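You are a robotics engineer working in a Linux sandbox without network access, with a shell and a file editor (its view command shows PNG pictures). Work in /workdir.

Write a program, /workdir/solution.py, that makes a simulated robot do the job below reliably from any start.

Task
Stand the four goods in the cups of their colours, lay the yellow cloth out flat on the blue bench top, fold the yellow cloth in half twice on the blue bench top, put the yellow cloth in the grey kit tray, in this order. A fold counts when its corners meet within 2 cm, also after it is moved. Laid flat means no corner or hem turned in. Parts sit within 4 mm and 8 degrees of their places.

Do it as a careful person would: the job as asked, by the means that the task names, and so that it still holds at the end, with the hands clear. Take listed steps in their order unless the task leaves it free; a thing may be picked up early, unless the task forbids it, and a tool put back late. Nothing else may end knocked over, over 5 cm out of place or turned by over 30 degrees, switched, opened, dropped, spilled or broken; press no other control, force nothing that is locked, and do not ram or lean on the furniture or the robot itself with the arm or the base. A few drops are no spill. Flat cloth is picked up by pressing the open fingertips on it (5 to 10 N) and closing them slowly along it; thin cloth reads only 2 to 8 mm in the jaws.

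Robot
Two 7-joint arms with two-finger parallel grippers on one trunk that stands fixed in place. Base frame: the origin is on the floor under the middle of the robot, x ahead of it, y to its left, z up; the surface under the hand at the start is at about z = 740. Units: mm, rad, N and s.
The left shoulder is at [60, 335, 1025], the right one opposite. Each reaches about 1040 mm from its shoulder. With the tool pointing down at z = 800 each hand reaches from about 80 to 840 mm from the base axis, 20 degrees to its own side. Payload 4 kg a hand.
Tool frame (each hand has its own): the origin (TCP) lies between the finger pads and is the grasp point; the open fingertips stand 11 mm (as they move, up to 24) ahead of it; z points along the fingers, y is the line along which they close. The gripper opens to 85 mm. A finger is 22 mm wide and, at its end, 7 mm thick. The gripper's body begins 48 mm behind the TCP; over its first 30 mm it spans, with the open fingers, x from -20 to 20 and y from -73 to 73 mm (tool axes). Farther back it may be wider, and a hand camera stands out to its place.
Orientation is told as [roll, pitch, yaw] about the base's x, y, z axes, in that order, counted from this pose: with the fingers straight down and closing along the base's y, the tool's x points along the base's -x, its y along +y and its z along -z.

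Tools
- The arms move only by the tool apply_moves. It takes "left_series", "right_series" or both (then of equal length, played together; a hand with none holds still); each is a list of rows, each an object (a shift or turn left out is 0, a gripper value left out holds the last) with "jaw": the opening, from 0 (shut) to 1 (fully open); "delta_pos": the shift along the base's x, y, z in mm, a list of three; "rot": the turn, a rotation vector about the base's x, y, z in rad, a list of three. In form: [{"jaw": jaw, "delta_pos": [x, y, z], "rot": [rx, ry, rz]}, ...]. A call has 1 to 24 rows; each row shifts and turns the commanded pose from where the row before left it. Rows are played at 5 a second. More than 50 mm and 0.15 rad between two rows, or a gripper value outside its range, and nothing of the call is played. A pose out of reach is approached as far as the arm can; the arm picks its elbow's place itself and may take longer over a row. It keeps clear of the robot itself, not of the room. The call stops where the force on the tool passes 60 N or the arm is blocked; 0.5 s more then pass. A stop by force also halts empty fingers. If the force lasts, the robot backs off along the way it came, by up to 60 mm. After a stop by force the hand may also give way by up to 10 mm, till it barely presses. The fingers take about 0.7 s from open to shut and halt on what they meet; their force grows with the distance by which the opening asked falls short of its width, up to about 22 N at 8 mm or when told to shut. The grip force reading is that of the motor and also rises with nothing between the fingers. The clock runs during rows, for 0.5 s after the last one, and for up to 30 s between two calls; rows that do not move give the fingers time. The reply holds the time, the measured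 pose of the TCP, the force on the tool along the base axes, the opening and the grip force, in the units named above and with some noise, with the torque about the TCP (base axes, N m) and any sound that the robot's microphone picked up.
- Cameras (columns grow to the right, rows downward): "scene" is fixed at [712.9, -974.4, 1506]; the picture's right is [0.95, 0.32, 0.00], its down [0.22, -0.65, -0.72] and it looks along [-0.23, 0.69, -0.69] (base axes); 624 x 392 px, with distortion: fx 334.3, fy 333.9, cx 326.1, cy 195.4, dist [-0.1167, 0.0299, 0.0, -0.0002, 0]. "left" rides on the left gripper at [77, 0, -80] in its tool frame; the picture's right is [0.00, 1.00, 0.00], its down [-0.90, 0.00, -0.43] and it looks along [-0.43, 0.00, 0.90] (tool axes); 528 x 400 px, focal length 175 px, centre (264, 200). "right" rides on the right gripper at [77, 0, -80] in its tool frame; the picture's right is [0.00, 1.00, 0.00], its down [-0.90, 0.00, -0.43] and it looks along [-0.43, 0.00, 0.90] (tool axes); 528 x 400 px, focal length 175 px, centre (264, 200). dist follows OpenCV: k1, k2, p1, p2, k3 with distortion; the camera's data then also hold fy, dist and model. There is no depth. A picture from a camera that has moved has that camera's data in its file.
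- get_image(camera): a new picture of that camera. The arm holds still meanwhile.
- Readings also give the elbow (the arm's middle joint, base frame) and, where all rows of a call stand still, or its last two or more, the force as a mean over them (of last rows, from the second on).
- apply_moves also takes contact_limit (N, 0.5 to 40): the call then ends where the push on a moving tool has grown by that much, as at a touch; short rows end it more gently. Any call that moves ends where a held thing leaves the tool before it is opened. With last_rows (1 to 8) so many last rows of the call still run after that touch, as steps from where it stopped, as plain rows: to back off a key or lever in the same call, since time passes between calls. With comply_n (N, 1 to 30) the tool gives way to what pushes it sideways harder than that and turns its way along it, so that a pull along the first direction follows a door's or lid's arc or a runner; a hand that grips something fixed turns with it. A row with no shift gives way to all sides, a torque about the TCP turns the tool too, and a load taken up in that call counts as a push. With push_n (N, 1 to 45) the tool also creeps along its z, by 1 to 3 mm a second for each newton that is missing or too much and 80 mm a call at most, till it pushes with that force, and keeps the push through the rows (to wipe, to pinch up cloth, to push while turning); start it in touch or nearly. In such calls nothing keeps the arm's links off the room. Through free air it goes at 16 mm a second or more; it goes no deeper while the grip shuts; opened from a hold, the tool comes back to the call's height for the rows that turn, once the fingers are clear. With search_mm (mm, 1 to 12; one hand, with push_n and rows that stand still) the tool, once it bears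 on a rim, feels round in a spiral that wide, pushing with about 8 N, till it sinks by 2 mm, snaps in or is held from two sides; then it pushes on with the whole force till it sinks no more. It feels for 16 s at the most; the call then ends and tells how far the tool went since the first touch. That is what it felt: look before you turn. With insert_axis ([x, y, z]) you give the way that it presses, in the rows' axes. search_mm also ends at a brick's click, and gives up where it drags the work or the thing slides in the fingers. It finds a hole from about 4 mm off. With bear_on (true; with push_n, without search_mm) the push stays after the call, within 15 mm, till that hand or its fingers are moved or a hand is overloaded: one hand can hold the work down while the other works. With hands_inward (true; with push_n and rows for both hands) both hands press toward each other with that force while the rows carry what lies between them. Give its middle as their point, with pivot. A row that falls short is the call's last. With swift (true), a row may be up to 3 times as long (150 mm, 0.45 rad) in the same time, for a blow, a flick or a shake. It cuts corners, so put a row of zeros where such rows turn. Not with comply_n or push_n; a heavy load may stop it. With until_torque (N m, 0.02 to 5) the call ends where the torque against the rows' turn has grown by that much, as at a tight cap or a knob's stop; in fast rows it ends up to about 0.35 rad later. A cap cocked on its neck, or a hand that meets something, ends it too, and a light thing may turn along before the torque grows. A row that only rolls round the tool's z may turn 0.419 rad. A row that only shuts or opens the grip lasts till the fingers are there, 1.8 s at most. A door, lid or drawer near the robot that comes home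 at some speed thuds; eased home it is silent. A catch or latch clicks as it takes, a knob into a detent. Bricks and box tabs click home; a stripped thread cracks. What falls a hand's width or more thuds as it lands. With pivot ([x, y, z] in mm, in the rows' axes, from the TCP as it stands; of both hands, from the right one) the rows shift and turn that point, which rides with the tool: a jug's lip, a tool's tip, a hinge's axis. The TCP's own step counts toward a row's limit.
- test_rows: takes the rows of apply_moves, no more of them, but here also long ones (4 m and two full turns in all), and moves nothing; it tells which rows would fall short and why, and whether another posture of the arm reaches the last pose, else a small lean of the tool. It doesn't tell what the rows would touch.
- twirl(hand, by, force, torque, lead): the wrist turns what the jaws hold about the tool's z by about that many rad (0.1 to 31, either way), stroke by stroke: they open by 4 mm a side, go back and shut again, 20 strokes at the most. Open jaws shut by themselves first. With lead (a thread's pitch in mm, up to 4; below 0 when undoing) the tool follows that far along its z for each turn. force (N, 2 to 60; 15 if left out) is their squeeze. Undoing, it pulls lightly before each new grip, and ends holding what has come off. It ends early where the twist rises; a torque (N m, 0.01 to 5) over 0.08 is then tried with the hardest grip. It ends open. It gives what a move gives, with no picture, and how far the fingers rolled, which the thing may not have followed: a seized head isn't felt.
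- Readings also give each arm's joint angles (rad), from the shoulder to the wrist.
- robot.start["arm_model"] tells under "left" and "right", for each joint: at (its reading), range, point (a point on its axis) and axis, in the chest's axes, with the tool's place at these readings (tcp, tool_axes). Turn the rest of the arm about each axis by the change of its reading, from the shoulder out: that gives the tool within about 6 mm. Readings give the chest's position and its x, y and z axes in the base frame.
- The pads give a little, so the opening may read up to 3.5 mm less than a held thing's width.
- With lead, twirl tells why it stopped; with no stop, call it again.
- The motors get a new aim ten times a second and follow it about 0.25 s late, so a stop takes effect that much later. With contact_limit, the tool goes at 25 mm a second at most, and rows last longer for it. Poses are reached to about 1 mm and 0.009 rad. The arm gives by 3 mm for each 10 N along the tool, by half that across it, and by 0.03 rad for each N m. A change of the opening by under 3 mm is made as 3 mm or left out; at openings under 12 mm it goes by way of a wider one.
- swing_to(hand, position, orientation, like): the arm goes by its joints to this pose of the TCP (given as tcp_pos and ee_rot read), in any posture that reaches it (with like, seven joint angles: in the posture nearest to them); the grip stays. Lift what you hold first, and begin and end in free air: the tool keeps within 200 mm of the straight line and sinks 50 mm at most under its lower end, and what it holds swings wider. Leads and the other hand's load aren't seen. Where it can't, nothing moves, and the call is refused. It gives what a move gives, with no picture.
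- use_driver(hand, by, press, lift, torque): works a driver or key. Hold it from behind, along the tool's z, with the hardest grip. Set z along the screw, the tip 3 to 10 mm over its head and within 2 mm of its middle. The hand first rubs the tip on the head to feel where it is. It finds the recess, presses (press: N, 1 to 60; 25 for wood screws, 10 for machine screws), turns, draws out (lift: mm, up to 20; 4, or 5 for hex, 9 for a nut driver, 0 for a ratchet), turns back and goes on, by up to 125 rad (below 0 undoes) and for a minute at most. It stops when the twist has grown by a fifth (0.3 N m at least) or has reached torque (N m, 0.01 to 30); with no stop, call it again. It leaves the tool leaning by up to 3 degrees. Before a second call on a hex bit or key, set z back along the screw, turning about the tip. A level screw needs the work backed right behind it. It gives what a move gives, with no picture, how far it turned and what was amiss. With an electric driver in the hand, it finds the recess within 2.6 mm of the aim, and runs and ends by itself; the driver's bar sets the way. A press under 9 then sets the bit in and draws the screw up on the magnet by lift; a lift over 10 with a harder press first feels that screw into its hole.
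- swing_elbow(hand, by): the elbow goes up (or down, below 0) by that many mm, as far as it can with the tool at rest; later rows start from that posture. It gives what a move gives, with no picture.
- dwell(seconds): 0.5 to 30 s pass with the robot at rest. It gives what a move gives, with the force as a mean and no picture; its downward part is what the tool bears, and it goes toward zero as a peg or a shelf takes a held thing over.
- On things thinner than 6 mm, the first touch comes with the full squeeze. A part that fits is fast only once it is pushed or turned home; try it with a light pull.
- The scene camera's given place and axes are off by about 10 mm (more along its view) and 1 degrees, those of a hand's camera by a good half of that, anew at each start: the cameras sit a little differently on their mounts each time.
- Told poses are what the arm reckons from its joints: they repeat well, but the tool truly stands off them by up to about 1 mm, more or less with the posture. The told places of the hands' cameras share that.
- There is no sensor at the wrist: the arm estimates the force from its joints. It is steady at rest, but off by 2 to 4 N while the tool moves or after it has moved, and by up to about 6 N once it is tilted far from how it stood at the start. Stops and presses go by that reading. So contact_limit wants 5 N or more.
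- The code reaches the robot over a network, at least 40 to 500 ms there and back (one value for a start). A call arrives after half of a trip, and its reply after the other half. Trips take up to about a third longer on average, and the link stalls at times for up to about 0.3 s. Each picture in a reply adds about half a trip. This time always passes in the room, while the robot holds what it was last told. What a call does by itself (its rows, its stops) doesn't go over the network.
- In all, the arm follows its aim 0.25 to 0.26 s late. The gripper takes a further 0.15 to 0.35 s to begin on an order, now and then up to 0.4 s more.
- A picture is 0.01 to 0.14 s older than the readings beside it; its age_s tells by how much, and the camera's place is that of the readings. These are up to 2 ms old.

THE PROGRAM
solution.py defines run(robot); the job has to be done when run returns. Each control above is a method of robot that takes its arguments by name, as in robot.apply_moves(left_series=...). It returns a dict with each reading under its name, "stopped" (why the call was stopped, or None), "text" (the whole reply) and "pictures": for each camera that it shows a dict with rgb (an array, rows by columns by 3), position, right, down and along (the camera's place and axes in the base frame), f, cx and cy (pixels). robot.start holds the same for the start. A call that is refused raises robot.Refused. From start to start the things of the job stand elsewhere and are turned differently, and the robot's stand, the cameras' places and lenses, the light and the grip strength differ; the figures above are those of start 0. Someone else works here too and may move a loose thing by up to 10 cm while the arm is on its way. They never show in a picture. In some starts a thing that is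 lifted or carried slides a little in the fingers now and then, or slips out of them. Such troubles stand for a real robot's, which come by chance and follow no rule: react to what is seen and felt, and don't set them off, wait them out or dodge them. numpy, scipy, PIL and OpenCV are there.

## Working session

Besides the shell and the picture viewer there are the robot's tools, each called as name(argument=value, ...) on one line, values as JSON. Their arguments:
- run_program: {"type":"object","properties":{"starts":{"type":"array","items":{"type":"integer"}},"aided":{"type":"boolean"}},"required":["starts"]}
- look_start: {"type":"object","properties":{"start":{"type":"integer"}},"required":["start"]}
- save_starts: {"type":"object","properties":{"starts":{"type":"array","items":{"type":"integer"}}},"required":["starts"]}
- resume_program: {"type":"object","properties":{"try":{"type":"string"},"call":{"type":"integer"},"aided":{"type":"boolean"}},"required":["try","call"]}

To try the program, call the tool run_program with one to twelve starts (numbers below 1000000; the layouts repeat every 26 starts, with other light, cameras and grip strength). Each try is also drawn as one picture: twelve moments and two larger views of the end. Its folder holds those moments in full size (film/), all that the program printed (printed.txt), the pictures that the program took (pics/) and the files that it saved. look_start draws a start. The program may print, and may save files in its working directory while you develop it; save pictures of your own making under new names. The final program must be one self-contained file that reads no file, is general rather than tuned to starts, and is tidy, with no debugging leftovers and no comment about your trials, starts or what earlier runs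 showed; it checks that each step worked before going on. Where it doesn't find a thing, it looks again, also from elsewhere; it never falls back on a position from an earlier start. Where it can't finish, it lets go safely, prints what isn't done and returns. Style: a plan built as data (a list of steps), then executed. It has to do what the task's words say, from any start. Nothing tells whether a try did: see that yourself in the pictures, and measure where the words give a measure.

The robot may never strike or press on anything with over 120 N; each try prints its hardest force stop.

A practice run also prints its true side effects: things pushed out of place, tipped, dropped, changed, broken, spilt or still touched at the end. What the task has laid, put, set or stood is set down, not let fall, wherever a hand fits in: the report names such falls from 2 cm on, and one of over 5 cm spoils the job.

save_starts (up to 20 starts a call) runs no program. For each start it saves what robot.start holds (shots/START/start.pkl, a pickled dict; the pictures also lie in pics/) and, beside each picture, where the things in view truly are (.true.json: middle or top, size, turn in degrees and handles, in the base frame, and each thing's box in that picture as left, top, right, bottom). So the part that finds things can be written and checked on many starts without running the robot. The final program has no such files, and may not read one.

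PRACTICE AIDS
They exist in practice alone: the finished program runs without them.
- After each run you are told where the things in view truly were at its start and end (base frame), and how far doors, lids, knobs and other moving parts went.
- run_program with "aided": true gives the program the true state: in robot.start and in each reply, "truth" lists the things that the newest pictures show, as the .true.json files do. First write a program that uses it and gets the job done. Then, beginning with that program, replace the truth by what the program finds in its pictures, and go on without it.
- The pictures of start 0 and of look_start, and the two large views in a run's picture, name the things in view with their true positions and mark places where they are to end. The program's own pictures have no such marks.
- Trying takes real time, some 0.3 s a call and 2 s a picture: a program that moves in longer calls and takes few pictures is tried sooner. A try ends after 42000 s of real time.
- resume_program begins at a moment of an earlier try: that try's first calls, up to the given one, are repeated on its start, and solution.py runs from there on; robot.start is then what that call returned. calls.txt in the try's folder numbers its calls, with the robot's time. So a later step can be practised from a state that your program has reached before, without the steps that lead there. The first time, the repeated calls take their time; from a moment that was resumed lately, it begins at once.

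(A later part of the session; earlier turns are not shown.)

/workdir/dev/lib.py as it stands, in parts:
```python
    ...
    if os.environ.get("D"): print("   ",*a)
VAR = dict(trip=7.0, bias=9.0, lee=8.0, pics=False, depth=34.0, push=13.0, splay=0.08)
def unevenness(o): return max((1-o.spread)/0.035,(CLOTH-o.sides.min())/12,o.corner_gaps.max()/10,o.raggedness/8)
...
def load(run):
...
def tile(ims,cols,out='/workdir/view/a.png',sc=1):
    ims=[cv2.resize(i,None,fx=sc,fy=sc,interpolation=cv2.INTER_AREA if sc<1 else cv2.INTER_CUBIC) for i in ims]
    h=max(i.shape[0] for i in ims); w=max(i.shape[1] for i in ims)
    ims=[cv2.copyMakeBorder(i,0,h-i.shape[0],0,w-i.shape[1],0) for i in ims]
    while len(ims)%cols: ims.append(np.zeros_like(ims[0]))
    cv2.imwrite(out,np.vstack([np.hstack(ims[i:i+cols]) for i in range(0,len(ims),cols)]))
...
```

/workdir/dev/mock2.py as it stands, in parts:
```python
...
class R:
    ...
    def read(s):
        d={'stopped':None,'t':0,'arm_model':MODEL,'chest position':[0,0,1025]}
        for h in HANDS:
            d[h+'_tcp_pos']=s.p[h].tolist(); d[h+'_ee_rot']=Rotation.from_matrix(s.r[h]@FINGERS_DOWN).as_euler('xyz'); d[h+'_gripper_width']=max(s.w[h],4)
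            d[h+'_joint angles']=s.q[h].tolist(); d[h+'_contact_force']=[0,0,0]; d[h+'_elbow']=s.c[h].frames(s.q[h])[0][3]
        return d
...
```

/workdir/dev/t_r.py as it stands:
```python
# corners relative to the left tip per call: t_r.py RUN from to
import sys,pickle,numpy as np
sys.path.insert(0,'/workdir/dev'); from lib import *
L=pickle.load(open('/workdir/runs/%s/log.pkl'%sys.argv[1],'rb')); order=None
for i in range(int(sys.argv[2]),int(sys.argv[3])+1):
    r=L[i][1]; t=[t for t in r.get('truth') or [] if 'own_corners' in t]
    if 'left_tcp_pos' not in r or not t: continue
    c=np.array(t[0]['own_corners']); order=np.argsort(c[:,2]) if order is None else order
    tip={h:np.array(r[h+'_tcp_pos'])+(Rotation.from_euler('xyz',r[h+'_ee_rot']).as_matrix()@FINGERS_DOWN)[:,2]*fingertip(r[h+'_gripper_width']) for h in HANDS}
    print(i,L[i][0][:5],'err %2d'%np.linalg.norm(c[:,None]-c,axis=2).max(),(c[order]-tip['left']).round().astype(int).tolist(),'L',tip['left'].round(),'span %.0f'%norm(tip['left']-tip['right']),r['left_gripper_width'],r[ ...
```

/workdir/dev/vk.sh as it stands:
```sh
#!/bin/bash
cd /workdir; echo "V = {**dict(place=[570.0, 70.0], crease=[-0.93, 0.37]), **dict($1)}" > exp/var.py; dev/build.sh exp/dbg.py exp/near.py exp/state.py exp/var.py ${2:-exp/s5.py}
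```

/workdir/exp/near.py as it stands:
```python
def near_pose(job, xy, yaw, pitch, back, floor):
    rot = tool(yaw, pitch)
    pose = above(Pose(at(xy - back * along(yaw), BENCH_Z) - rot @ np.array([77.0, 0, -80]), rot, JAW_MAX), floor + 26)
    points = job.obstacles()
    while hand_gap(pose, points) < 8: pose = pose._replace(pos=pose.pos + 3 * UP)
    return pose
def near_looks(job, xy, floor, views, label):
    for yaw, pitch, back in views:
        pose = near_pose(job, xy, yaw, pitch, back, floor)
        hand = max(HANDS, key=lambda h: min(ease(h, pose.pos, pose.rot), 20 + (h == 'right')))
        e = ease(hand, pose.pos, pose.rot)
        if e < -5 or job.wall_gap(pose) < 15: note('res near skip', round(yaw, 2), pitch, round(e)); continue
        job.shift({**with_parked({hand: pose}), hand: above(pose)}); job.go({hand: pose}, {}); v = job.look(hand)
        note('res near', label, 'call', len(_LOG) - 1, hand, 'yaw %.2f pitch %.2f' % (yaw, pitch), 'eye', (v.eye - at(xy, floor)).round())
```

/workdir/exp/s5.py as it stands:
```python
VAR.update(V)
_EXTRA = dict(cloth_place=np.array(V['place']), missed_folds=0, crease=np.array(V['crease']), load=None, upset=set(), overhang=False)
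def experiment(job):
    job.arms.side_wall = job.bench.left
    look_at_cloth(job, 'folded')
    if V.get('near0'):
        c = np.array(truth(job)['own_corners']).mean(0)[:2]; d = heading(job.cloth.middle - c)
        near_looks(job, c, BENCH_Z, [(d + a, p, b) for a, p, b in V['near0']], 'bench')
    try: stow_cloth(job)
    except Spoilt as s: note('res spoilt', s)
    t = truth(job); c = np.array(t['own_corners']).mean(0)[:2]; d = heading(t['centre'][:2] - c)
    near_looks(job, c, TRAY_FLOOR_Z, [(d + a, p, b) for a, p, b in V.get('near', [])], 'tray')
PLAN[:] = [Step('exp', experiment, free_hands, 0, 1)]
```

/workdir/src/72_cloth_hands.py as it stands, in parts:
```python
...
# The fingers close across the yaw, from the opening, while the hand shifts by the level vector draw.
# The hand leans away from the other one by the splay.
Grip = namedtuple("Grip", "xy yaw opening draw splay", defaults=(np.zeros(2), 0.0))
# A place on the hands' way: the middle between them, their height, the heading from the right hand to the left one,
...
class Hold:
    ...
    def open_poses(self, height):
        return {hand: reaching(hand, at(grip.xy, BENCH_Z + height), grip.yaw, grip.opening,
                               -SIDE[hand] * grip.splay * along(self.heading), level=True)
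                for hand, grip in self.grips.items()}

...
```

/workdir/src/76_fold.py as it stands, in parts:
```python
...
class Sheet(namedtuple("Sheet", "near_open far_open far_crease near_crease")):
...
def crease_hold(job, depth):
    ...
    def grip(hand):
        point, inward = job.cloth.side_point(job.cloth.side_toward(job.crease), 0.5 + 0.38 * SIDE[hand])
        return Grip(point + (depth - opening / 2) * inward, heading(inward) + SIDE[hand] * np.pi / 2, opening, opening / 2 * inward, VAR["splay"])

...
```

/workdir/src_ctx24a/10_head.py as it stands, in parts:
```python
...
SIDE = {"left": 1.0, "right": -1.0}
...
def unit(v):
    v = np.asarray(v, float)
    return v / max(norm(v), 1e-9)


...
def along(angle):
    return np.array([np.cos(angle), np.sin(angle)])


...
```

View /workdir/view/a.png

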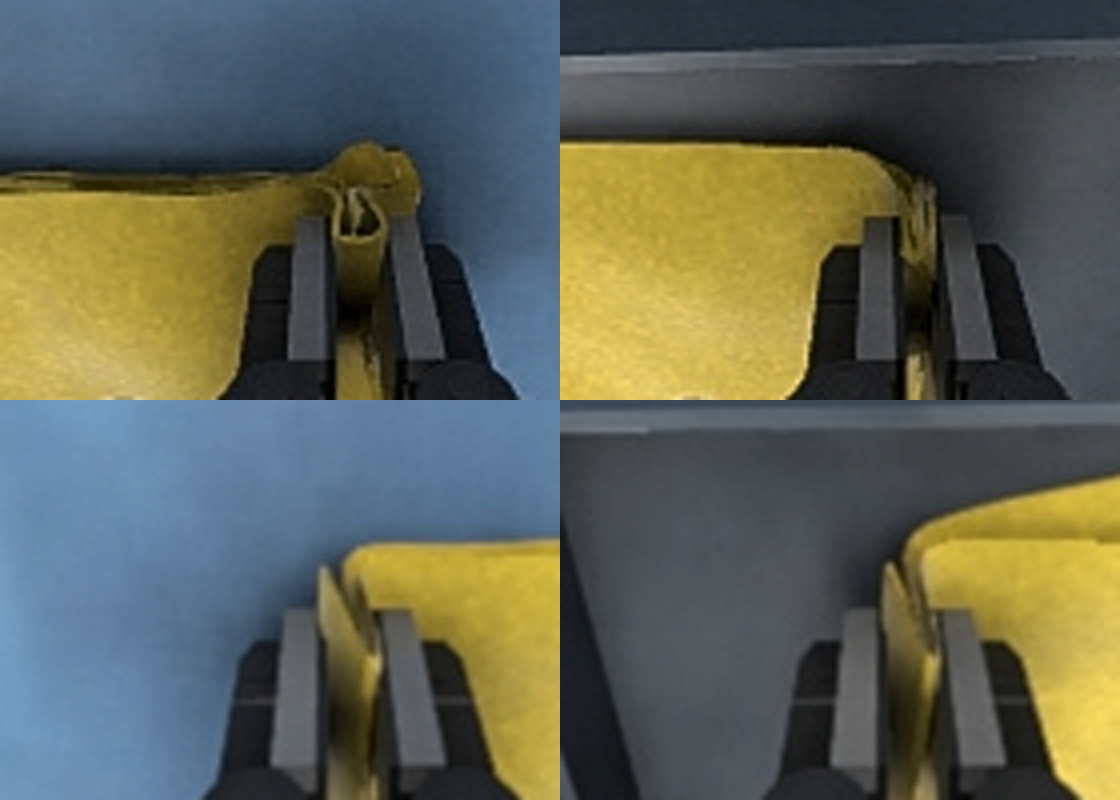

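```bash
cd /workdir && python3 - <<'E'
import sys; sys.path.insert(0,'/workdir/dev'); from ed import Ed
with Ed('src/72_cloth_hands.py') as e:
    e.rep('''# The hand leans away from the other one by the splay.
Grip = namedtuple("Grip", "xy yaw opening draw splay", defaults=(np.zeros(2), 0.0))''','''# The hand leans away from the other one by the splay, and while it closes, back from the draw by the tilt.
Grip = namedtuple("Grip", "xy yaw opening draw splay tilt", defaults=(np.zeros(2), 0.0, 0.0))''')
    e.rep("-SIDE[hand] * grip.splay * along(self.heading), level=True)","grip.tilt * unit(grip.draw) - SIDE[hand] * grip.splay * along(self.heading), level=True)")
with Ed('src/76_fold.py') as e:
    e.rep('opening / 2 * inward, VAR["splay"])','opening / 2 * inward, VAR["splay"], VAR["tilt"])')
E
sed -i 's/splay=0.08)/splay=0.08, tilt=0.12)/' exp/dbg.py dev/lib.py; dev/vk.sh "near=[(0,-0.7,50)]"; python3 dev/show.py 3 1.0 100_start152 62 65 69 73 76 79
```

```text
(no output)
```

resume_program(try="099_start152", call=252, aided=true)

```text
start 152: the program ran to its end; ended at 548 s after 61 calls; force stops 0; side effects: none; picture: runs/101_start152/film.png
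truly, at the start (base frame, mm): teal spray bottle middle [812.0, -75.0, 794.0], turned -102.0 degrees; orange keyboard brush middle [613.0, 81.0, 779.0], turned 65.0 degrees; red air blower middle [604.0, -71.0, 796.0], turned 44.0 degrees; purple swab tube middle [517.0, 5.0, 786.0], turned -179.0 degrees; yellow cloth middle [572.0, 257.0, 760.0], its own corners [[529.0, 252.0, 741.0], [616.0, 208.0, 741.0], [641.0, 169.0, 781.0], [604.0, 389.0, 743.0]], 26% lying open; blue bench top top [655.0, 45.0, 740.0], turned -90.0 degrees; grey kit tray top [529.0, -245.0, 744.0], turned -90.0 degrees; grey kit tray middle [565.0, -245.0, 755.0], turned -90.0 degrees
truly, at the end (base frame, mm): teal spray bottle middle [672.0, -166.0, 798.0], turned -82.0 degrees; orange keyboard brush middle [671.0, -217.0, 783.0], turned 38.0 degrees; red air blower middle [671.0, -270.0, 800.0], turned -102.0 degrees; purple swab tube middle [671.0, -326.0, 790.0], turned 132.0 degrees; yellow cloth middle [524.0, -239.0, 748.0], its own corners [[450.0, -157.0, 747.0], [463.0, -160.0, 753.0], [459.0, -159.0, 756.0], [451.0, -159.0, 745.0]], 26% lying open; blue bench top top [655.0, 45.0, 740.0], turned -90.0 degrees; grey kit tray top [529.0, -245.0, 744.0], turned -90.0 degrees; grey kit tray middle [565.0, -245.0, 755.0], turned -90.0 degrees
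```

```bash
cd /workdir; cp view/a.png view/b.png; cat > dev/t_s.py <<'E'
# stow experiment: grips zoomed at pinched/down + last views: t_s.py RUN
import sys,re; sys.path.insert(0,'/workdir/dev'); from lib import *
ims=[]
for run in sys.argv[1:]:
    L,c,V=load(run); V={v.i:v for v in V}; txt=open('/workdir/runs/%s/dbg.txt'%run).read()
    last=lambda k:[int(x) for x in re.findall(r'## (?:res )?%s call (\d+)'%k,txt)][-1]
    z=lambda i,a,b,h,w:cv2.resize(np.clip(bgr(V[i])[a:a+h,b:b+w].astype(float)*1.4,0,255).astype(np.uint8),(420,300),interpolation=cv2.INTER_CUBIC)
    p,d=last('pinched'),last('down')
    ims+=[z(p,170,184,100,140),z(p+1,170,194,100,140),z(last('up'),120,130,150,210),z(d,130,100,200,280),z(d+1,130,200,200,280),z(max(V),50,120,200,280)]
tile(ims,3,sc=1)
E
python3 dev/t_r.py 101_start152 34 46; python3 dev/t_s.py 101_start152; python3 dev/t_c.py 101 | tail -1
```

```text
34 swing err 13 [[-71, -166, -172], [-76, -165, -171], [-64, -161, -167], [-76, -164, -161]] L [514. 259. 913.] span 440 47.4 47.4 [-0. -0.  2.] [-1.  1.  1.]
35 apply err 13 [[-87, -127, -166], [-92, -126, -165], [-80, -122, -161], [-92, -125, -155]] L [530. 220. 907.] span 372 47.4 47.4 [-0.  1.  2.] [-1.  0.  1.]
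36 swing err 13 [[-87, -127, -166], [-92, -126, -165], [-80, -122, -161], [-92, -125, -155]] L [530. 220. 907.] span 371 47.4 47.4 [-1.  0.  1.] [-1.  0.  0.]
37 apply err 13 [[-114, -65, -157], [-119, -64, -156], [-107, -60, -152], [-119, -63, -146]] L [557. 158. 898.] span 263 47.4 47.4 [-1.  2.  2.] [-0. -1. -0.]
38 swing err 13 [[-114, -65, -157], [-119, -64, -156], [-107, -60, -152], [-119, -63, -146]] L [557. 158. 898.] span 263 47.4 47.4 [-1.  0.  2.] [-0. -1. -0.]
39 apply err 13 [[-128, -34, -152], [-133, -33, -151], [-121, -29, -147], [-133, -32, -141]] L [571. 127. 893.] span 210 47.4 47.4 [-1.  0.  2.] [-1.  0.  0.]
40 swing err 13 [[-127, -34, -152], [-132, -33, -151], [-120, -29, -147], [-132, -32, -141]] L [570. 127. 893.] span 209 47.4 47.4 [-0.  0.  2.] [-0.  1. -0.]
41 apply err 13 [[-134, -19, -149], [-139, -18, -148], [-127, -14, -144], [-139, -17, -138]] L [577. 112. 890.] span 183 47.4 47.4 [-0.  0.  1.] [-0.  1.  1.]
42 apply err 13 [[-132, 13, -6], [-137, 14, -5], [-125, 18, -1], [-137, 15, 5]] L [575.  80. 747.] span 122 47.4 47.4 [-0.  0.  2.] [-1.  1.  1.]
43 apply err 12 [[-111, 20, -2], [-116, 21, 0], [-105, 25, 3], [-114, 23, 9]] L [554.  78. 743.] span 118 5.8 9.9 [ 4.  1. 13.] [ 2.  0. 14.]
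46 apply err 32 [[12, 23, -133], [11, 28, -132], [-8, 26, -115], [-14, 28, -115]] L [468. -37. 903.] span 120 4.8 9.9 [ 0.  1. -0.] [-0.  3.  0.]
  stowed   58  14     6   1   7    5  -1   5   -7  -1  13   -3   0  16
```

View /workdir/view/a.png

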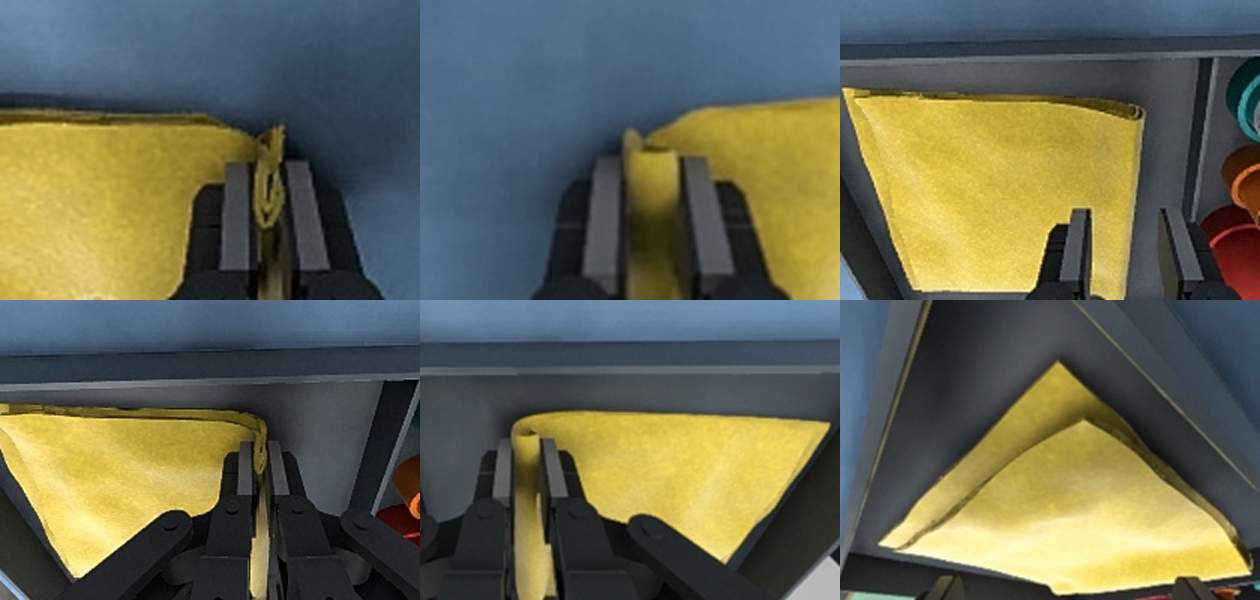

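View /workdir/view/b.png

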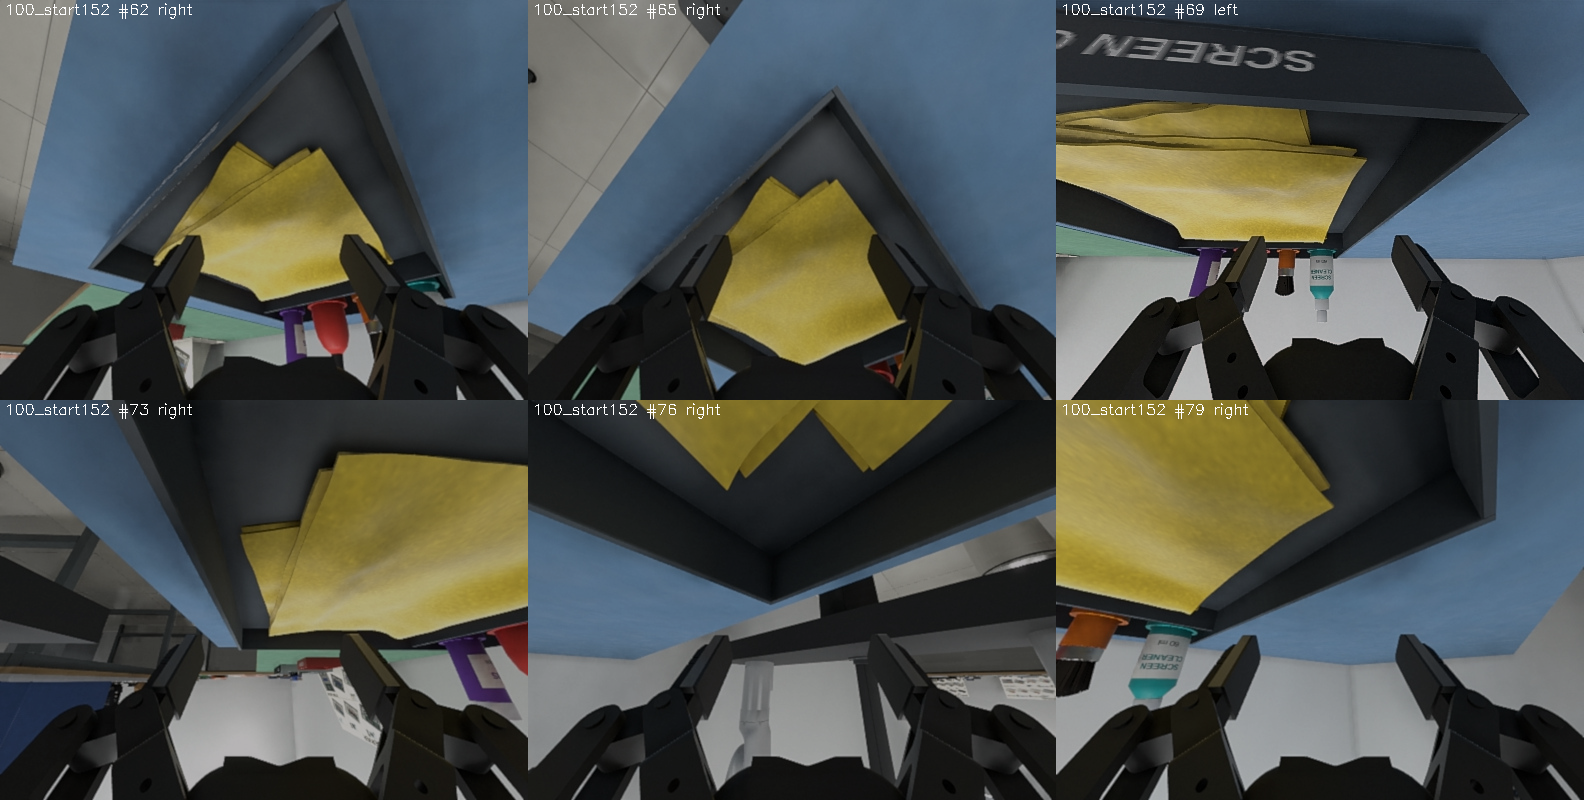

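```bash
cd /workdir && cat src/73_smooth.py src/74_spread.py
```

```text
# ---------------------------------------------------------------- smoothing the cloth with the fingertips

# By how much a corner falls short of a right angle's tip, at most, if it lies flat, and if only its tip stands up.
SHARP, UPRIGHT = 5.0, 8.5


def stroke_poses(hand, way, yaw):
    """Poses of one orientation with the shut fingertips just above the places along a way."""
    rot = max((reaching(hand, at(xy, BENCH_Z), yaw) for xy in way), key=slant).rot
    return [Pose(at(xy, BENCH_Z + 5) - rot[:, 2] * fingertip(0.0), rot, 0.0) for xy in way]


def stroke_options(job, hand, way):
    """The hand's poses along a way at its three best yaws, as (comfort, poses)."""
    options = []
    for twist in np.arange(8) * np.pi / 4:
        poses = stroke_poses(hand, way, heading(way[-1] - way[0]) + twist)
        comfort = min(30.0, 3 * clearance(job, poses), *(ease(hand, pose.pos, pose.rot) for pose in poses))
        options.append((comfort - 6 * abs(np.cos(twist)) - 25 * slant(poses[0]) - 100 * (comfort < 0), poses))
    return sorted(options, key=lambda option: -option[0])[:3]


def plan_strokes(job, ways):
    """Share two ways out to the hands and turn each hand as suits it best. Returns the comfort and the poses."""
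    options = []
    for order in itertools.permutations(ways):
        choices = [stroke_options(job, hand, way) for hand, way in zip(HANDS, order)]
        for (first, left), (second, right) in itertools.product(*choices):
            pairs = [dict(zip(HANDS, poses)) for poses in zip(left, right)]
            gap = min(map(arm_gap, pairs + [hovering(pairs[0]), hovering(pairs[-1])]))
            options.append((first + second + min(gap, 20) - 100 * (gap < 0), {"left": left, "right": right}))
    return max(options, key=lambda option: option[0])


def start_stroke(job, way, push):
    """Touch the cloth at the start of a way with the shut fingertips of the hand that suits it best. Returns that hand
    and its poses along the way at the height of the touch."""
    comfort, hand, poses = max(((comfort - 20 * arm_cost, hand, poses) for arm_cost, hand in enumerate(HANDS)
                                for comfort, poses in stroke_options(job, hand, way)), key=lambda option: option[0])
    if comfort < -50:
        return None, []
    debug_stroke({hand: poses}, push)
    approach(job, {hand: poses[0]})
    job.go({hand: Pose(), "rows": 3}, push_n=push)
    return hand, [pose._replace(pos=pose.pos + job.arms.pos(hand) - poses[0].pos) for pose in poses]


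def end_stroke(job, poses):
    job.go({**{hand: Pose(job.arms.pos(hand) + 40 * UP) for hand in poses}, "step": 20}, hovering(poses))
    look_at_cloth(job)


def tug(job, k):
    """Press a fingertip on the very tip of the cloth's corner k and draw it outward, which opens a pleat behind it."""
    outline = job.cloth
    outward = unit(outline.frame[k] - outline.middle)
    tip = outline.points[np.argmax(outline.points @ outward)]
    hand, poses = start_stroke(job, [tip - 2 * outward, outline.frame[k] + 14 * outward], 4.0)
    if hand:
        job.go({hand: poses[1], "step": 8}, push_n=4.0)
        end_stroke(job, {hand: poses[1]})


def brush(job, k):
    """Sweep a fingertip outward just above the cloth's corner k, which turns a flap on top of it out,
    and press that flat."""
    corner, gap = job.cloth.frame[k], job.cloth.corner_gaps[k]
    hand, poses = start_stroke(job, [corner + depth * unit(job.cloth.middle - corner) for depth in (2 * gap + 28, 12, 2)], 3.0)
    if hand:
        start, end, tip = (Pose(pose.pos + 3 * UP) for pose in poses)
        job.go({hand: start}, {hand: end, "step": 8})
        job.go({hand: tip, "rows": 4}, push_n=5.0)
        end_stroke(job, {hand: poses[2]})


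def corner_spot(outline, k, depth):
    """The place nearest to the frame's corner k that lies this deep inside the outline."""
    corner = outline.frame[k % 4]
    grid = corner + np.stack(np.meshgrid(*[np.arange(-120.0, 121, 3)] * 2), -1).reshape(-1, 2)
    for xy in grid[np.argsort(np.linalg.norm(grid - corner, axis=1))]:
        if outline.depth(xy) >= depth:
            return xy
    return outline.middle


def plan_tow(job, outline, k):
    """Poses for both hands that draw the cloth away by the corners of side k, or None if there is no room for it."""
    first, second = (corner_spot(outline, k + j, 15.0) for j in (0, 1))
    edge = unit(second - first)
    outward = -across(edge)
    wider = np.clip((CLOTH - 35 - norm(second - first)) / 2, 0, 10) * edge
    for distance in (90.0, 65.0, 40.0):
        if cloth_room(job, outline.frame[[k, (k + 1) % 4]] + distance * outward).min() > -12:
            comfort, poses = plan_strokes(job, [[xy, xy + distance / 2 * outward + side * wider, xy + distance * outward + side * wider]
                                               for xy, side in ((first, -1), (second, 1))])
            if comfort > -50:
                return poses
    return None


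def tow(job, k):
    """Press the shut fingertips on the corners of side k and draw the cloth along, which straightens all that trails."""
    arms, poses = job.arms, plan_tow(job, job.cloth, k)
    if not poses:
        return
    debug_stroke(poses)
    approach(job, {hand: path[0] for hand, path in poses.items()})
    job.go({**{hand: Pose() for hand in HANDS}, "rows": 3}, push_n=4.5)
    shifts = {hand: arms.pos(hand) - path[0].pos for hand, path in poses.items()}
    job.go(*({**{hand: Pose(path[k].pos + shifts[hand]) for hand, path in poses.items()}, "step": 12} for k in (1, 2)), push_n=4.5)
    job.cloth_place = job.cloth.middle + (poses["left"][-1].pos - poses["left"][0].pos)[:2]
    end_stroke(job, {hand: path[-1] for hand, path in poses.items()})


def is_square(outline):
    """Whether the outline is the cloth's whole square, with no hem turned in."""
    debug("square?", outline.spread, outline.sides, outline.corner_gaps, outline.raggedness)
    return outline.spread > 0.97 and outline.sides.min() > CLOTH - 11 and outline.raggedness < 5 + 0.7 * outline.corner_gaps.max()


def shortfall(job, k):
    """By how much the cloth's corner k is blunt; unless it plainly is, look at it closely."""
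    if job.cloth.corner_gaps[k] > 14:
        return job.cloth.corner_gaps[k]
    xy = np.minimum(job.cloth.frame[k], [job.bench.far - 100, job.bench.left - 170])
    job.shift(with_parked({"left": overhead(xy, 240)}))
    gap = bluntness(job.look("left"), job.cloth, k)
    debug_corner(job, k, gap)
    return gap


def open_corner(job, way):
    """Work on the corner that lies in a direction until it is sharp. Returns by how much it stays blunt."""
    for remedy in (tug, brush, tug, None):
        k = job.cloth.corner_toward(way)
        gap = shortfall(job, k)
        if not remedy or not SHARP < gap < 36:
            return gap
        remedy(job, k)


def smooth_cloth(job, direction, tolerance):
    """Tow the cloth against the direction of its lay, to the sides and forward while that may help, and open its
    corners. Returns the directions of the corners that stay turned in, or None if it needs another lay anyway."""
    for _ in range(2):
        for way, least in zip((-direction, across(direction), -across(direction), direction), (0.72, 0.85, 0.88, 0.9)):
            if is_square(job.cloth) or job.cloth.spread < least:
                break
            k = job.cloth.side_toward(way)
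            if job.cloth.corner_gaps[[k, (k + 1) % 4]].max() < 26:
                tow(job, k)
        if job.cloth.spread < 0.91 or job.cloth.corner_gaps.max() > 36:
            return None
        blunt = [way for way in job.cloth.frame - job.cloth.middle if open_corner(job, way) > tolerance]
        if blunt or is_square(job.cloth):
            return blunt
    return None
# ---------------------------------------------------------------- spreading the cloth

# One lift and lay: by a "tip" alone, by the two ends of the "length", or by the corners of an "edge";
# a "turn" is a lift by two opposite sides after which the cloth is laid the other side up.
Lift = namedtuple("Lift", "kind hold lay")


def tip_grip(outline, index, opening=48.0):
    """A grip that closes across a tip of the outline."""
    tip = outline.points[index]
    flanks = outline.points[(index + np.r_[-22:-8, 9:23]) % len(outline.points)]
    inward = unit(flanks.mean(0) - tip)
    return Grip(tip + 26 * inward, heading(inward), opening)


def flank_grip(outline, index, partner, opening):
    """A grip on the edge beside a tip, on the side that lies farther from the line to the partner tip."""
    points = outline.points
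    flanks = [points[(index + way * np.array([26, 36, 46])) % len(points)][::way] for way in (1, -1)]
    axis = unit(points[partner] - points[index])
    before, place, after = max(flanks, key=lambda flank: abs(cross(axis, flank[1] - points[index])))
    inward = across(unit(after - before))
    return Grip(place + 12 * inward, heading(inward), opening)


def corner_grip(outline, index, partner, opening):
    """A grip at a corner that closes along the edge toward the partner corner, with the inner finger at rest."""
    if outline.angles(50.0)[index] < 1.2:
        return tip_grip(outline, index)
    corner = outline.points[index]
    edge = unit(outline.points[partner] - corner)
    inward = across(edge) * np.sign(cross(edge, outline.middle - corner))
    xy = corner + edge * (opening / 2 + 5) + 11 * inward
    for _ in range(20):
        inner, outer = (outline.depth(xy + side * opening / 2 * edge) for side in (1, -1))
        if inner < 8:
            xy = xy + 1.5 * inward
        elif outer < 4:
            xy = xy + 1.5 * edge
    return Grip(xy, heading(inward), opening, opening / 2 * edge)


def edge_pairs(outline, last):
    """Pairs of corners, as (cost, first, second), ordered by how much they look like the ends of one of the
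    cloth's own edges. What trailed in the last lay hung lowest, so it is a true corner."""
    points, angles = outline.points, outline.angles(30.0)
    ahead = points @ last.lay.direction if last else np.zeros(len(points))
    ahead = (ahead - ahead.min()) / (200 if outline.spread > 0.92 else 15)
    pairs = []
    for first, second in itertools.permutations(outline.corners, 2):
        chord = points[second] - points[first]
        offsets = cross(outline.between(first, second) - points[first], unit(chord))
        if 210 < norm(chord) < 345 and offsets.max() < 70:
            cost = max(CLOTH - 5 - norm(chord), 3 * (norm(chord) - CLOTH - 8), 0) / 25
            cost += offsets.max() / 12 - offsets.min() / 25 + ahead[[first, second]].min()
            bluntness = np.maximum(np.abs(angles[[first, second]] - np.pi / 2) - 0.2, 0).sum()
            pairs.append((cost + bluntness * (2 if outline.spread > 0.6 else 1), first, second))
    return sorted(pairs)


def has_side_hem(outline, line):
    """Whether nearly flat cloth is narrower along a line than across it. Such a hem stays turned in while the cloth
    hangs from that line, so the cloth is laid askew, for the hands to reach one of its long edges next."""
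    sides = np.roll(outline.sides, -outline.side_toward(across(line)))
    return outline.spread > 0.88 and sides[::2].max() < sides[1::2].min() - 15


def lift_by_two(job, kind, grips):
    """The lift by two grips, laid sideways on, or None if the arms cannot make it."""
    def lays_for(hold):
        body = cross(along(hold.heading), job.cloth.middle - hold.middle)
        signs = [np.sign(body) * (1 if kind == "turn" else -1)] if abs(body) > 40 else [1, -1]
        length = 230.0 if kind == "turn" else 295 * min(1.0, 295 / hold.span)
        width, angles, drags = max(hold.span, CLOTH), [0, 0.3, -0.3], []
        if kind == "edge" and has_side_hem(job.cloth, along(hold.heading)):
            angles = [0.75, -0.75, 0.5, -0.5]
        elif kind == "edge" and job.cloth.spread > 0.8 and -1 in signs:
            drags = plan_drags(job, width, 305.0, (60, 35))
        return drags + plan_landings(job, np.pi / 2 + np.array(angles), hold.span, width, length, [460, 400, 340], signs)

    hold, lay, comfort = best_hold(job, grips, lays_for)
    debug("comfort", comfort)
    return Lift(kind, hold, lay) if comfort > 0 and hold.span > 165 else None


def side_grips(outline, k, share, inset, opening):
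    """Grips that close along side k, at a share of its length, and along the opposite side, straight across."""
    return [Grip(point + inset * inward, heading(inward), opening)
            for point, inward in (outline.side_point(k, share), outline.side_point((k + 2) % 4, 1 - share))]


def lift_to_turn(job, way, opening):
    """The lift that turns the cloth over. It leaves a wide flap with the corner that lies in this direction on top."""
    k = job.cloth.corner_toward(way)
    options = sorted([(k, 0.22), ((k - 1) % 4, 0.78)], key=lambda side: abs(job.cloth.side_point(*side)[1][0]))
    return next(filter(None, (lift_by_two(job, "turn", side_grips(job.cloth, *side, 12.0, opening)) for side in options)), None)


def lift_by_edge(job, last, limit, opening):
    outline = job.cloth
    for cost, first, second in edge_pairs(outline, last)[:4]:
        debug("pair", cost, outline.points[first].round(), outline.points[second].round())
        grips = [corner_grip(outline, first, second, opening), corner_grip(outline, second, first, opening)]
        lift = cost < limit and lift_by_two(job, "edge", grips)
        if lift:
            lift.hold.slack = np.clip(CLOTH - 8 - norm(outline.points[first] - outline.points[second]), 0, 14)
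            return lift
    return None


def lift_by_length(job, last, opening):
    """One grip is taken beside the blunter end, so that the two free corners do not come to lie on each other."""
    outline, points = job.cloth, job.cloth.points
    distances = np.linalg.norm(points[:, None] - points, axis=2)
    ends = np.unravel_index(distances.argmax(), distances.shape)
    if distances.max() < 290:
        return None
    if last.kind == "tip":
        sharp, blunt = sorted(ends, key=lambda end: -points[end] @ last.lay.direction)
    else:
        sharp, blunt = sorted(ends, key=lambda end: outline.angles(60.0)[end])
    second = flank_grip(outline, blunt, sharp, opening) if distances.max() > 350 else tip_grip(outline, blunt)
    return lift_by_two(job, "length", [tip_grip(outline, sharp), second])


def lift_by_tip(job, last, opening, skip):
    """The lift by the tip that trailed last, else by another one, else by a place within the outline,
    leaving out so many that have failed."""
    outline = job.cloth
    merits = np.linalg.norm(outline.points - outline.middle, axis=1) - 12 * outline.angles(24.0)
    if last:
        merits -= outline.points @ last.lay.direction
    tips = sorted({*outline.corners, merits.argmax()}, key=lambda index: -merits[index])
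    grips = [tip_grip(outline, index, opening) for index in tips[:4]]
    grips += [Grip((point + outline.middle) / 2, yaw, opening)
              for point in [outline.middle, *outline.points[tips[:4]]] for yaw in job.tray.yaw + np.array([0, np.pi / 2])]
    lays = plan_landings(job, [0.0, -0.5], 0.0, 220, 410.0, [490, 450, 410], [1])
    holds = (best_hold(job, [grip], lambda _: lays) for grip in grips if outline.depth(grip.xy) > 0)
    lifts = list(itertools.islice((Lift("tip", hold, lay) for hold, lay, comfort in holds if comfort > -5), skip + 1))
    if not lifts:
        raise Trouble("the cloth lies out of reach")
    return lifts[skip % len(lifts)]


def next_lift(job, history, misses, blunt):
    """Choose how to lift the cloth next. Hung from one tip, it shows a true corner; hung by its length, a second
    one next to it; hung by these two, it opens. A narrow grip takes the top layer alone but may miss."""
    spread, last, kinds = job.cloth.spread, (history or [None])[-1], [lift.kind for lift in history]
    opening = (44.0 if spread > 0.85 else 40.0 if spread > 0.56 else 36.0) + 5 * min(misses, 4)
    lift = blunt and lift_to_turn(job, blunt[0], opening)
    patience = 9 if spread > 0.8 else 6
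    if spread > 0.56 and kinds[-patience:] != ["edge"] * patience or kinds[-1:] == ["length"]:
        lift = lift or lift_by_edge(job, last, 9.0, opening)
    elif kinds[-1:] != ["edge"]:
        lift = lift_by_edge(job, last, 1.2, opening)
    # Where the first rounds have not opened the cloth, it is hung from two tips in turn.
    second_tip = kinds.count("tip") > 2 and kinds[-1] == "tip" != kinds[-2]
    if not lift and kinds[-1:] != ["length"] and "tip" in kinds[-3:] and not second_tip:
        lift = lift_by_length(job, last, opening)
    return lift or lift_by_tip(job, last, (40.0 if kinds.count("tip") > 1 else 48.0) + 6 * min(misses, 5), misses // 2)


def spread_cloth(job):
    """Lift and lay the cloth, each time by better corners, and smooth it until it lies flat and ready to fold."""
    history, misses = [], 0
    for _ in range(40):
        try:
            look_at_cloth(job)
            last = history[-1] if history else None
            turns, blunt = [lift.kind for lift in history].count("turn"), None
            if not last or last.kind != "turn":
                blunt = smooth_cloth(job, last.lay.direction if last else along(0.0), UPRIGHT + 4 * (turns > 3))
            if blunt == [] and plan_first_fold(job):
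                return
            lift = next_lift(job, history, misses, blunt)
            debug_hold(lift.hold, lift.lay, lift.kind)
            if not pinch(job, lift.hold):
                misses += 1
                continue
            hang_and_lay(job, lift.hold, lift.lay)
            open_hands(job, {hand: SIDE[hand] * norm(grip.draw) * along(lift.lay.heading)
                             for hand, grip in lift.hold.grips.items()}, 56.0)
            history, misses = history + [lift], 0
            job.cloth_place = lift.lay.end - (205 if lift.kind == "tip" else 140) * lift.lay.direction
        except Trouble as trouble:
            note(f"The cloth needs another try: {trouble}.")
            free_hands(job)
            history, misses = [], misses + 1
            if misses > 7:
                break
    raise Trouble("the cloth does not lie flat")
```

```bash
cd /workdir && for r in 097 098 099; do python3 dev/st.py $r | cut -c1-330; done; cat dev/st.py | head -30; cat dev/t_k.py
```

```text
130  !it_slid_in_the_fingers !stopped_in_row_3_(righ !stopped_in_row_7_(righ !stopped_in_row_5_(righ S24 T61 L52 E78 w81 Ex E80 w81 D92 w98 w99{1,2,4,2} F@675 -28 -28 -28 T31 L29 E28 L21 E21 T27 L22 E21 L22 E22 T20 T23 T32 L31 E60 E89 w97
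131  S23 T35 L54 E95 w99{1,3,2,2} F@327 -x -x -x -50 F@523 -27 -27 T24 L37 T23 T40 L41 E33 L38 Ex E42 E83 E91 w97{8} g98{4,2,11} g98{11} b98{11} g98{11,-0} D91 w95 w97{4,2,10} g97{9} b98{9} g97{9,1} U75 E94 w99{6} g100{3,0,3,4} F@1157 F@1263 S@1391
132  !stopped_in_row_3_(righ S19 T30 L34 T20 T20 T37 L34 E64 L44 E36 T37 T34 L47 E64 E85 w92 g92 b88{5} g86{3,3,3} g87{9} b89{14} g91{8} w94 w97{5} g97{4,2,1,4} F@828 F@935 S@1046 -20 -20 T11 T15 T29 T23 T24 T35 L37 E81 w92 w94 w94 w93{4,4,8} g93{8}
133  S24 T48 L51 E79 L61 E91 w97 w98{0,4,1,3} F@434 -x F@560 S@665 -24 -24 T18 T14 T23 T28 T31 L28 E32 L33 E68 E81 w95 w97{9} g97{9} b97{9} g97{9,-1,-0,3} U74 E94 w97{2,-0,10} g97{9} b97{10} g97{10,1} U70 E93 w94 w96 w96 w99{10} g99{10} b99{10} g99{10,-1,3,-1} U75
134  !stopped_in_row_5_(righ S22 T33 L36 E43 L39 E68 T53 L49 E73 L42 E43 T39 T37 L27 T35 T37 L55 E78 w82 L45 E66 T57 T53 L58 E85 w91 w99{4,3,2,2} F@985 F@1096 -28 -28 T25 T24 T47 !stopped_in_row_4_(righ L24 T27 T32 L44 E79 w90 w96
135  S20 T42 L47 E65 E92 g97{3,1,10} g98{9} b97 g97{-0} U76 E93 w97 w98{2} g98{2,2} U76 E95 w99{3,1,10} g99{10} b99{10} g99{11,2} U76 E98 w100{2,11} g100{10} b100{4,2,0} F@753 F@856 -28 -28 T22 T23 T32 L48 E85 E91 w91 w96 g98{9} b98{9} g98{8,-1,2,1} F@1142 F@1241 S@1346
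136  S19 T37 L48 E64 E94 w97{6} g97{2,2,1,5} g97{5} b97{5} F@380 -x -x -x -50 -x -x -x -47 -47 -47 T28 L48 T41 L47 Ex E46 E43 L60 E77 w81 D91 w98 w97{1,0,2,4} F@1028 -53 -52 -52 E46 T35 L28 T38 L46 E49
137  !stopped_in_row_3_(righ !stopped_in_row_4_(righ !it_slid_in_the_fingers !it_slid_in_the_fingers !it_slid_in_the_fingers !it_slid_in_the_fingers !it_slid_in_the_fingers !it_slid_in_the_fingers !it_slid_in_the_fingers !it_slid_in_the_fingers !it_slid_in_the_fingers S19 T42 L37 T46 L58 E68 T38 T42 L35 T34 T45 L53 Tx T52 T33 T3
138  S22 T26 T47 L47 E95 w99{3,5,0,2} F@344 F@442 S@550 -25 -25 T38 L34 E45 T35 L35 E42 L34 E45 T32 T37 !stopped_in_row_4_(righ L24 T23 T23 L43 E71 E82 E88 D87 w94 w97{0} g97 b97 g97{-0,10} g97{10} b97{6} g97{6} U73 E91 w98 w97{1} g98{0,0} U74
139  !stopped_in_row_4_(righ S19 T42 L49 E65 E89 w98{7} g98{7} b98{2,2,7} g100{4,-0} F@445 F@568 S@685 -22 -22 T20 T41 L46 E82 w96 w97{-0,6} g97 b98{6} g98{6,3,4} F@986 F@1109 -27 -27 T24 T34 L31 E67 E90 w96 w98 g98 b98 g96{-8,1,4}
141  !it_slid_in_the_fingers S18 T37 L59 E75 E92 w98 g99{3,1,3,1} F@419 F@518 S@623
142  S22 T42 L48 E83 w92 w93 w94{10} g94{9} b94{5,1,5,12} g94{0} w99{4,1,3,2} F@482 F@594 S@709 -24 -24 T25 T20 T36 T45 Lx L44 L33 E50 L42 E64 T34 T48 !the_cloth_slipped_out_ L28 T34 L45 E78 E87 w96 w95 w95{2,1,6} g98{9} b98{8} g98{7,5} F@1358
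118  S22 T59 L53 E78 L45 E60 E54 T44 L50 E48 T45 T46 L42 E44 L44 E46 T40 T34 L37 E73 E91 w97
123  S22 T49 L51 Ex E51 E76 w80 E95 w100{2,2,4,1} F@358 F@458 S@577
124  S21 T50 L45 E60 E56 E63 E92 w98{9} g99{2,3,4,1} F@463 F@576 S@709
126  S26 T44 L47 E71 E72 w83 D92 w98{3,1,1,-0} F@447 -x -x F@589 S@719 -23 -23 T26 T27 T32 L51 E92
131  !stopped_in_row_3_(righ !stopped_in_row_5_(righ !stopped_in_row_7_(righ S23 T32 L47 E72 L54 E93 w96 w91{2,6,6,6,6,2,1} w99{1,3,3,3} F@528 F@622 S@729
133  S24 T49 L56 E78 L49 E67 E64 E70 E69 E70 E67 T34 L32 E48 L48 E48 T36 T45 L37 E47 L37 E85 w95 w98{-0,2,-3,5}
136  S19 T34 L44 E48 L64 E94 w98{-2,3,5} g98{5,2} F@367 -x F@492 S@641
138  S22 T26 T51 L47 E88 w93 w98 w98{3,2,4,5} g99{2} F@397 F@500 S@614
139  !stopped_in_row_5_(righ !stopped_in_row_13_(rig S19 T40 L54 E96 w98{3,3} g99 b99 g99{3} U76 E95 w99{11} g99{11} b100{5} g100{6,3,1,0} F@635 -x F@775
140  S22 T34 L42 T33 L44 E85 w93 w94{2,11} g94 b95{3,7} g94{5} b94{5} U72 E95 w99{3,4} g99 b99{10} g99{10,2} U75 E96 w100{10} g99{10} b99{10} g99{10,1,2,1} U75 E90 w96
141  !it_slid_in_the_fingers S18 T40 L45 E66 E94 w100{3,5,5,4,0} F@399 F@493 S@604
142  !it_slid_in_the_fingers S22 T57 L49 E67 E93 w99{1,1,3,4} F@427 F@536 S@660
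143  !it_slid_in_the_fingers S21 T39 L47 E53 L44 E87 w91 w93{1,6} g93{6} b93{6} g93{6,1,6} g94{5} w98{1,3,10} g99{2,2} E94 w97{3,1,4,2} F@631 F@730 S@861
144  S22 T54 L56 E77 L57 E84 T46 L58 E76 w79 E73 E93 w97{9} g98{2,0} g98{12} b98{9} g98{9,0} U75 E94 w99{2,2,1,10} g99{10} b99{10} g97 U73 E94 w99{4,1,10} g99{9} b99{9} g99{8,-0} F@858 F@963
145  !it_slid_in_the_fingers !it_slid_in_the_fingers S20 T39 L29 E46 L42 E47 T43 L41 E75 w92 w94 !left_hand_out_of_reach w98{2,11} g98{11} b98{4,2,1} w99{2,3,2,1} F@717 F@831 S@994
146  S21 T49 L61 E96 w99{2,1,4,2} F@354 F@480 S@643
147  !stopped_in_row_10_(rig S18 T29 L34 T30 L55 E65 L43 E68 T44 T29 L28 E58 E88 w97{3,2,3,2} F@735 F@851 S@981
148  S22 T41 L50 E94 w98{4,2} g98 b98 g98{6} g99{3} U76 E95 w99 g100 b100{6} g100{10,2,4,0} U79 E96 w98{0,2} g99 b99 g99{1} U74 E95 w97{3,1,1} g98 b99{9} g98{10} U80 E96 w98{1,4,10} g99 b99{10} g99{10,1} F@868 F@981
149  !stopped_in_row_3_(righ S22 T49 L54 E76 L59 E85 T51 L49 T37 T51 L44 E78 E84 w88 w91 w92{4,12} g91{5} b92{6} g92{6,2,1} w93 w93 w93{1,6} g92{6} b92{6} g92{6,2,1} D85 w91 w92 w93{1,5,0,2}
150  S21 T35 L50 E79 w83 E94 g95{3,-2} g97 b97{10} g98{5,8} g98{8} b98{8} g98{8} F@499 F@625 S@763
151  S20 T37 L57 E80 E75 w83 D92 w98 w98{2,-1,-1,2} F@446 F@560 S@691
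152  S26 T39 L37 Ex E36 E88 w93 w97{2,1,-2,2} F@347 F@442 S@553 -24 -24 T22 T24 T44 L48 E67 L47 E92 w97{3,-0,1,1} F@836 F@931
153  !it_slid_in_the_fingers !stopped_in_row_4_(righ !stopped_in_row_6_(righ !stopped_in_row_4_(righ !stopped_in_row_18_(rig !stopped_in_row_2_(righ !stopped_in_row_18_(rig !stopped_in_row_4_(righ !stopped_in_row_13_(rig S21 T39 L47 E66 E93 w99{3,2,1,1} F@582 F@697 S@819 !stopped_in_row_14_(rig !stopped_in_row_13_(rig !stopped_i
166  S22 T32 L54 E93 w99{-1,3,1,0} F@315 F@426 S@549
# usage: st.py NNN : action sequence per start from dbg.txt alone (true lies_open after each; {close-up bluntness})
import sys,re,glob,numpy as np
for d in sorted(glob.glob(f'/workdir/runs/{sys.argv[1]}_start*')):
    s=''; act='S'; t=0
    for l in open(d+'/dbg.txt'):
        m=re.match(r'(\d+) t(\d+)',l)
        if m: t=m[2]
        m=re.match(r'## (seen|folded|stowed) call (\d+) .* open (\S+)',l)
        if m:
            s+=f" {act}{float(m[3])*100:.0f}" if m[1]=='seen' else f" {m[1][0].upper()}@{t}"; act='-'
        elif l.startswith('## hold'):
            k=l.split()[-4]; act={'turn':'U','tip':'T','length':'L','edge':'D' if 'drag' in l else 'E'}.get(k,k)
        elif l.startswith('## stroke'): w=eval(re.match(r'## stroke (\[.*\]) comfort',l)[1]); act='w' if len(w)==2 else 'b' if len(w[0])==3 else 'g'
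        elif l.startswith('## corner'): s+='{%.0f}'%float(l.split()[-1])
        elif l.startswith('    pinched'):
            j=eval(re.search(r'\[.*?\]',l)[0])
            if min(j)<=0.7 or max(j)>=18: s+=' '+act+'x'
        elif 'another try' in l: s+=' !'+l.split(': ',1)[1][:22].replace(' ','_')
    print(d.split('_start')[1],s.replace('}{',','))
# close-ups of corner checks: usage t_k.py mingap RUN.. ; shows true offset of the corner from the ideal
import sys,re; sys.path.insert(0,'/workdir/dev'); from lib import *
ims=[]; half=26; zoom=3.8
for d in sorted(sum((glob.glob('/workdir/runs/%s*'%a) for a in sys.argv[2:]),[])):
    calls={int(a):float(g) for a,g in re.findall(r'## corner (\d+) \d+ (\S+)',open(d+'/dbg.txt').read())}
    L,cams,V=load(os.path.basename(d))
    for v in V:
        if v.i in calls:
            c=np.array(thing(v.truth,'cloth')['own_corners']); c=c[np.linalg.norm(c[:,:2]-v.eye[:2],axis=1).argmin()]
            if calls[v.i]<float(sys.argv[1]) and c[2]<748: continue
            p=v.project(c[None])[0]; m=np.clip(p.astype(int),half,v.size-half)
            im=cv2.resize(bgr(v)[m[1]-half:m[1]+half,m[0]-half:m[0]+half],None,fx=zoom,fy=zoom,interpolation=cv2.INTER_CUBIC)
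            cv2.circle(im,tuple(int(x) for x in (p-m+half+0.5)*zoom),2,(0,0,255),1)
            cv2.putText(im,'%s #%d g%.0f z%.0f'%(d[-3:],v.i,calls[v.i],c[2]-740),(4,14),0,0.5,(255,255,255),1); ims.append(im)
print(len(ims)); tile(ims[:48],8)
```

```bash
cd /workdir; python3 dev/t_k.py 5.5 099_start144 099_start148 099_start150 098_start140 098_start139
```

```text
39
```

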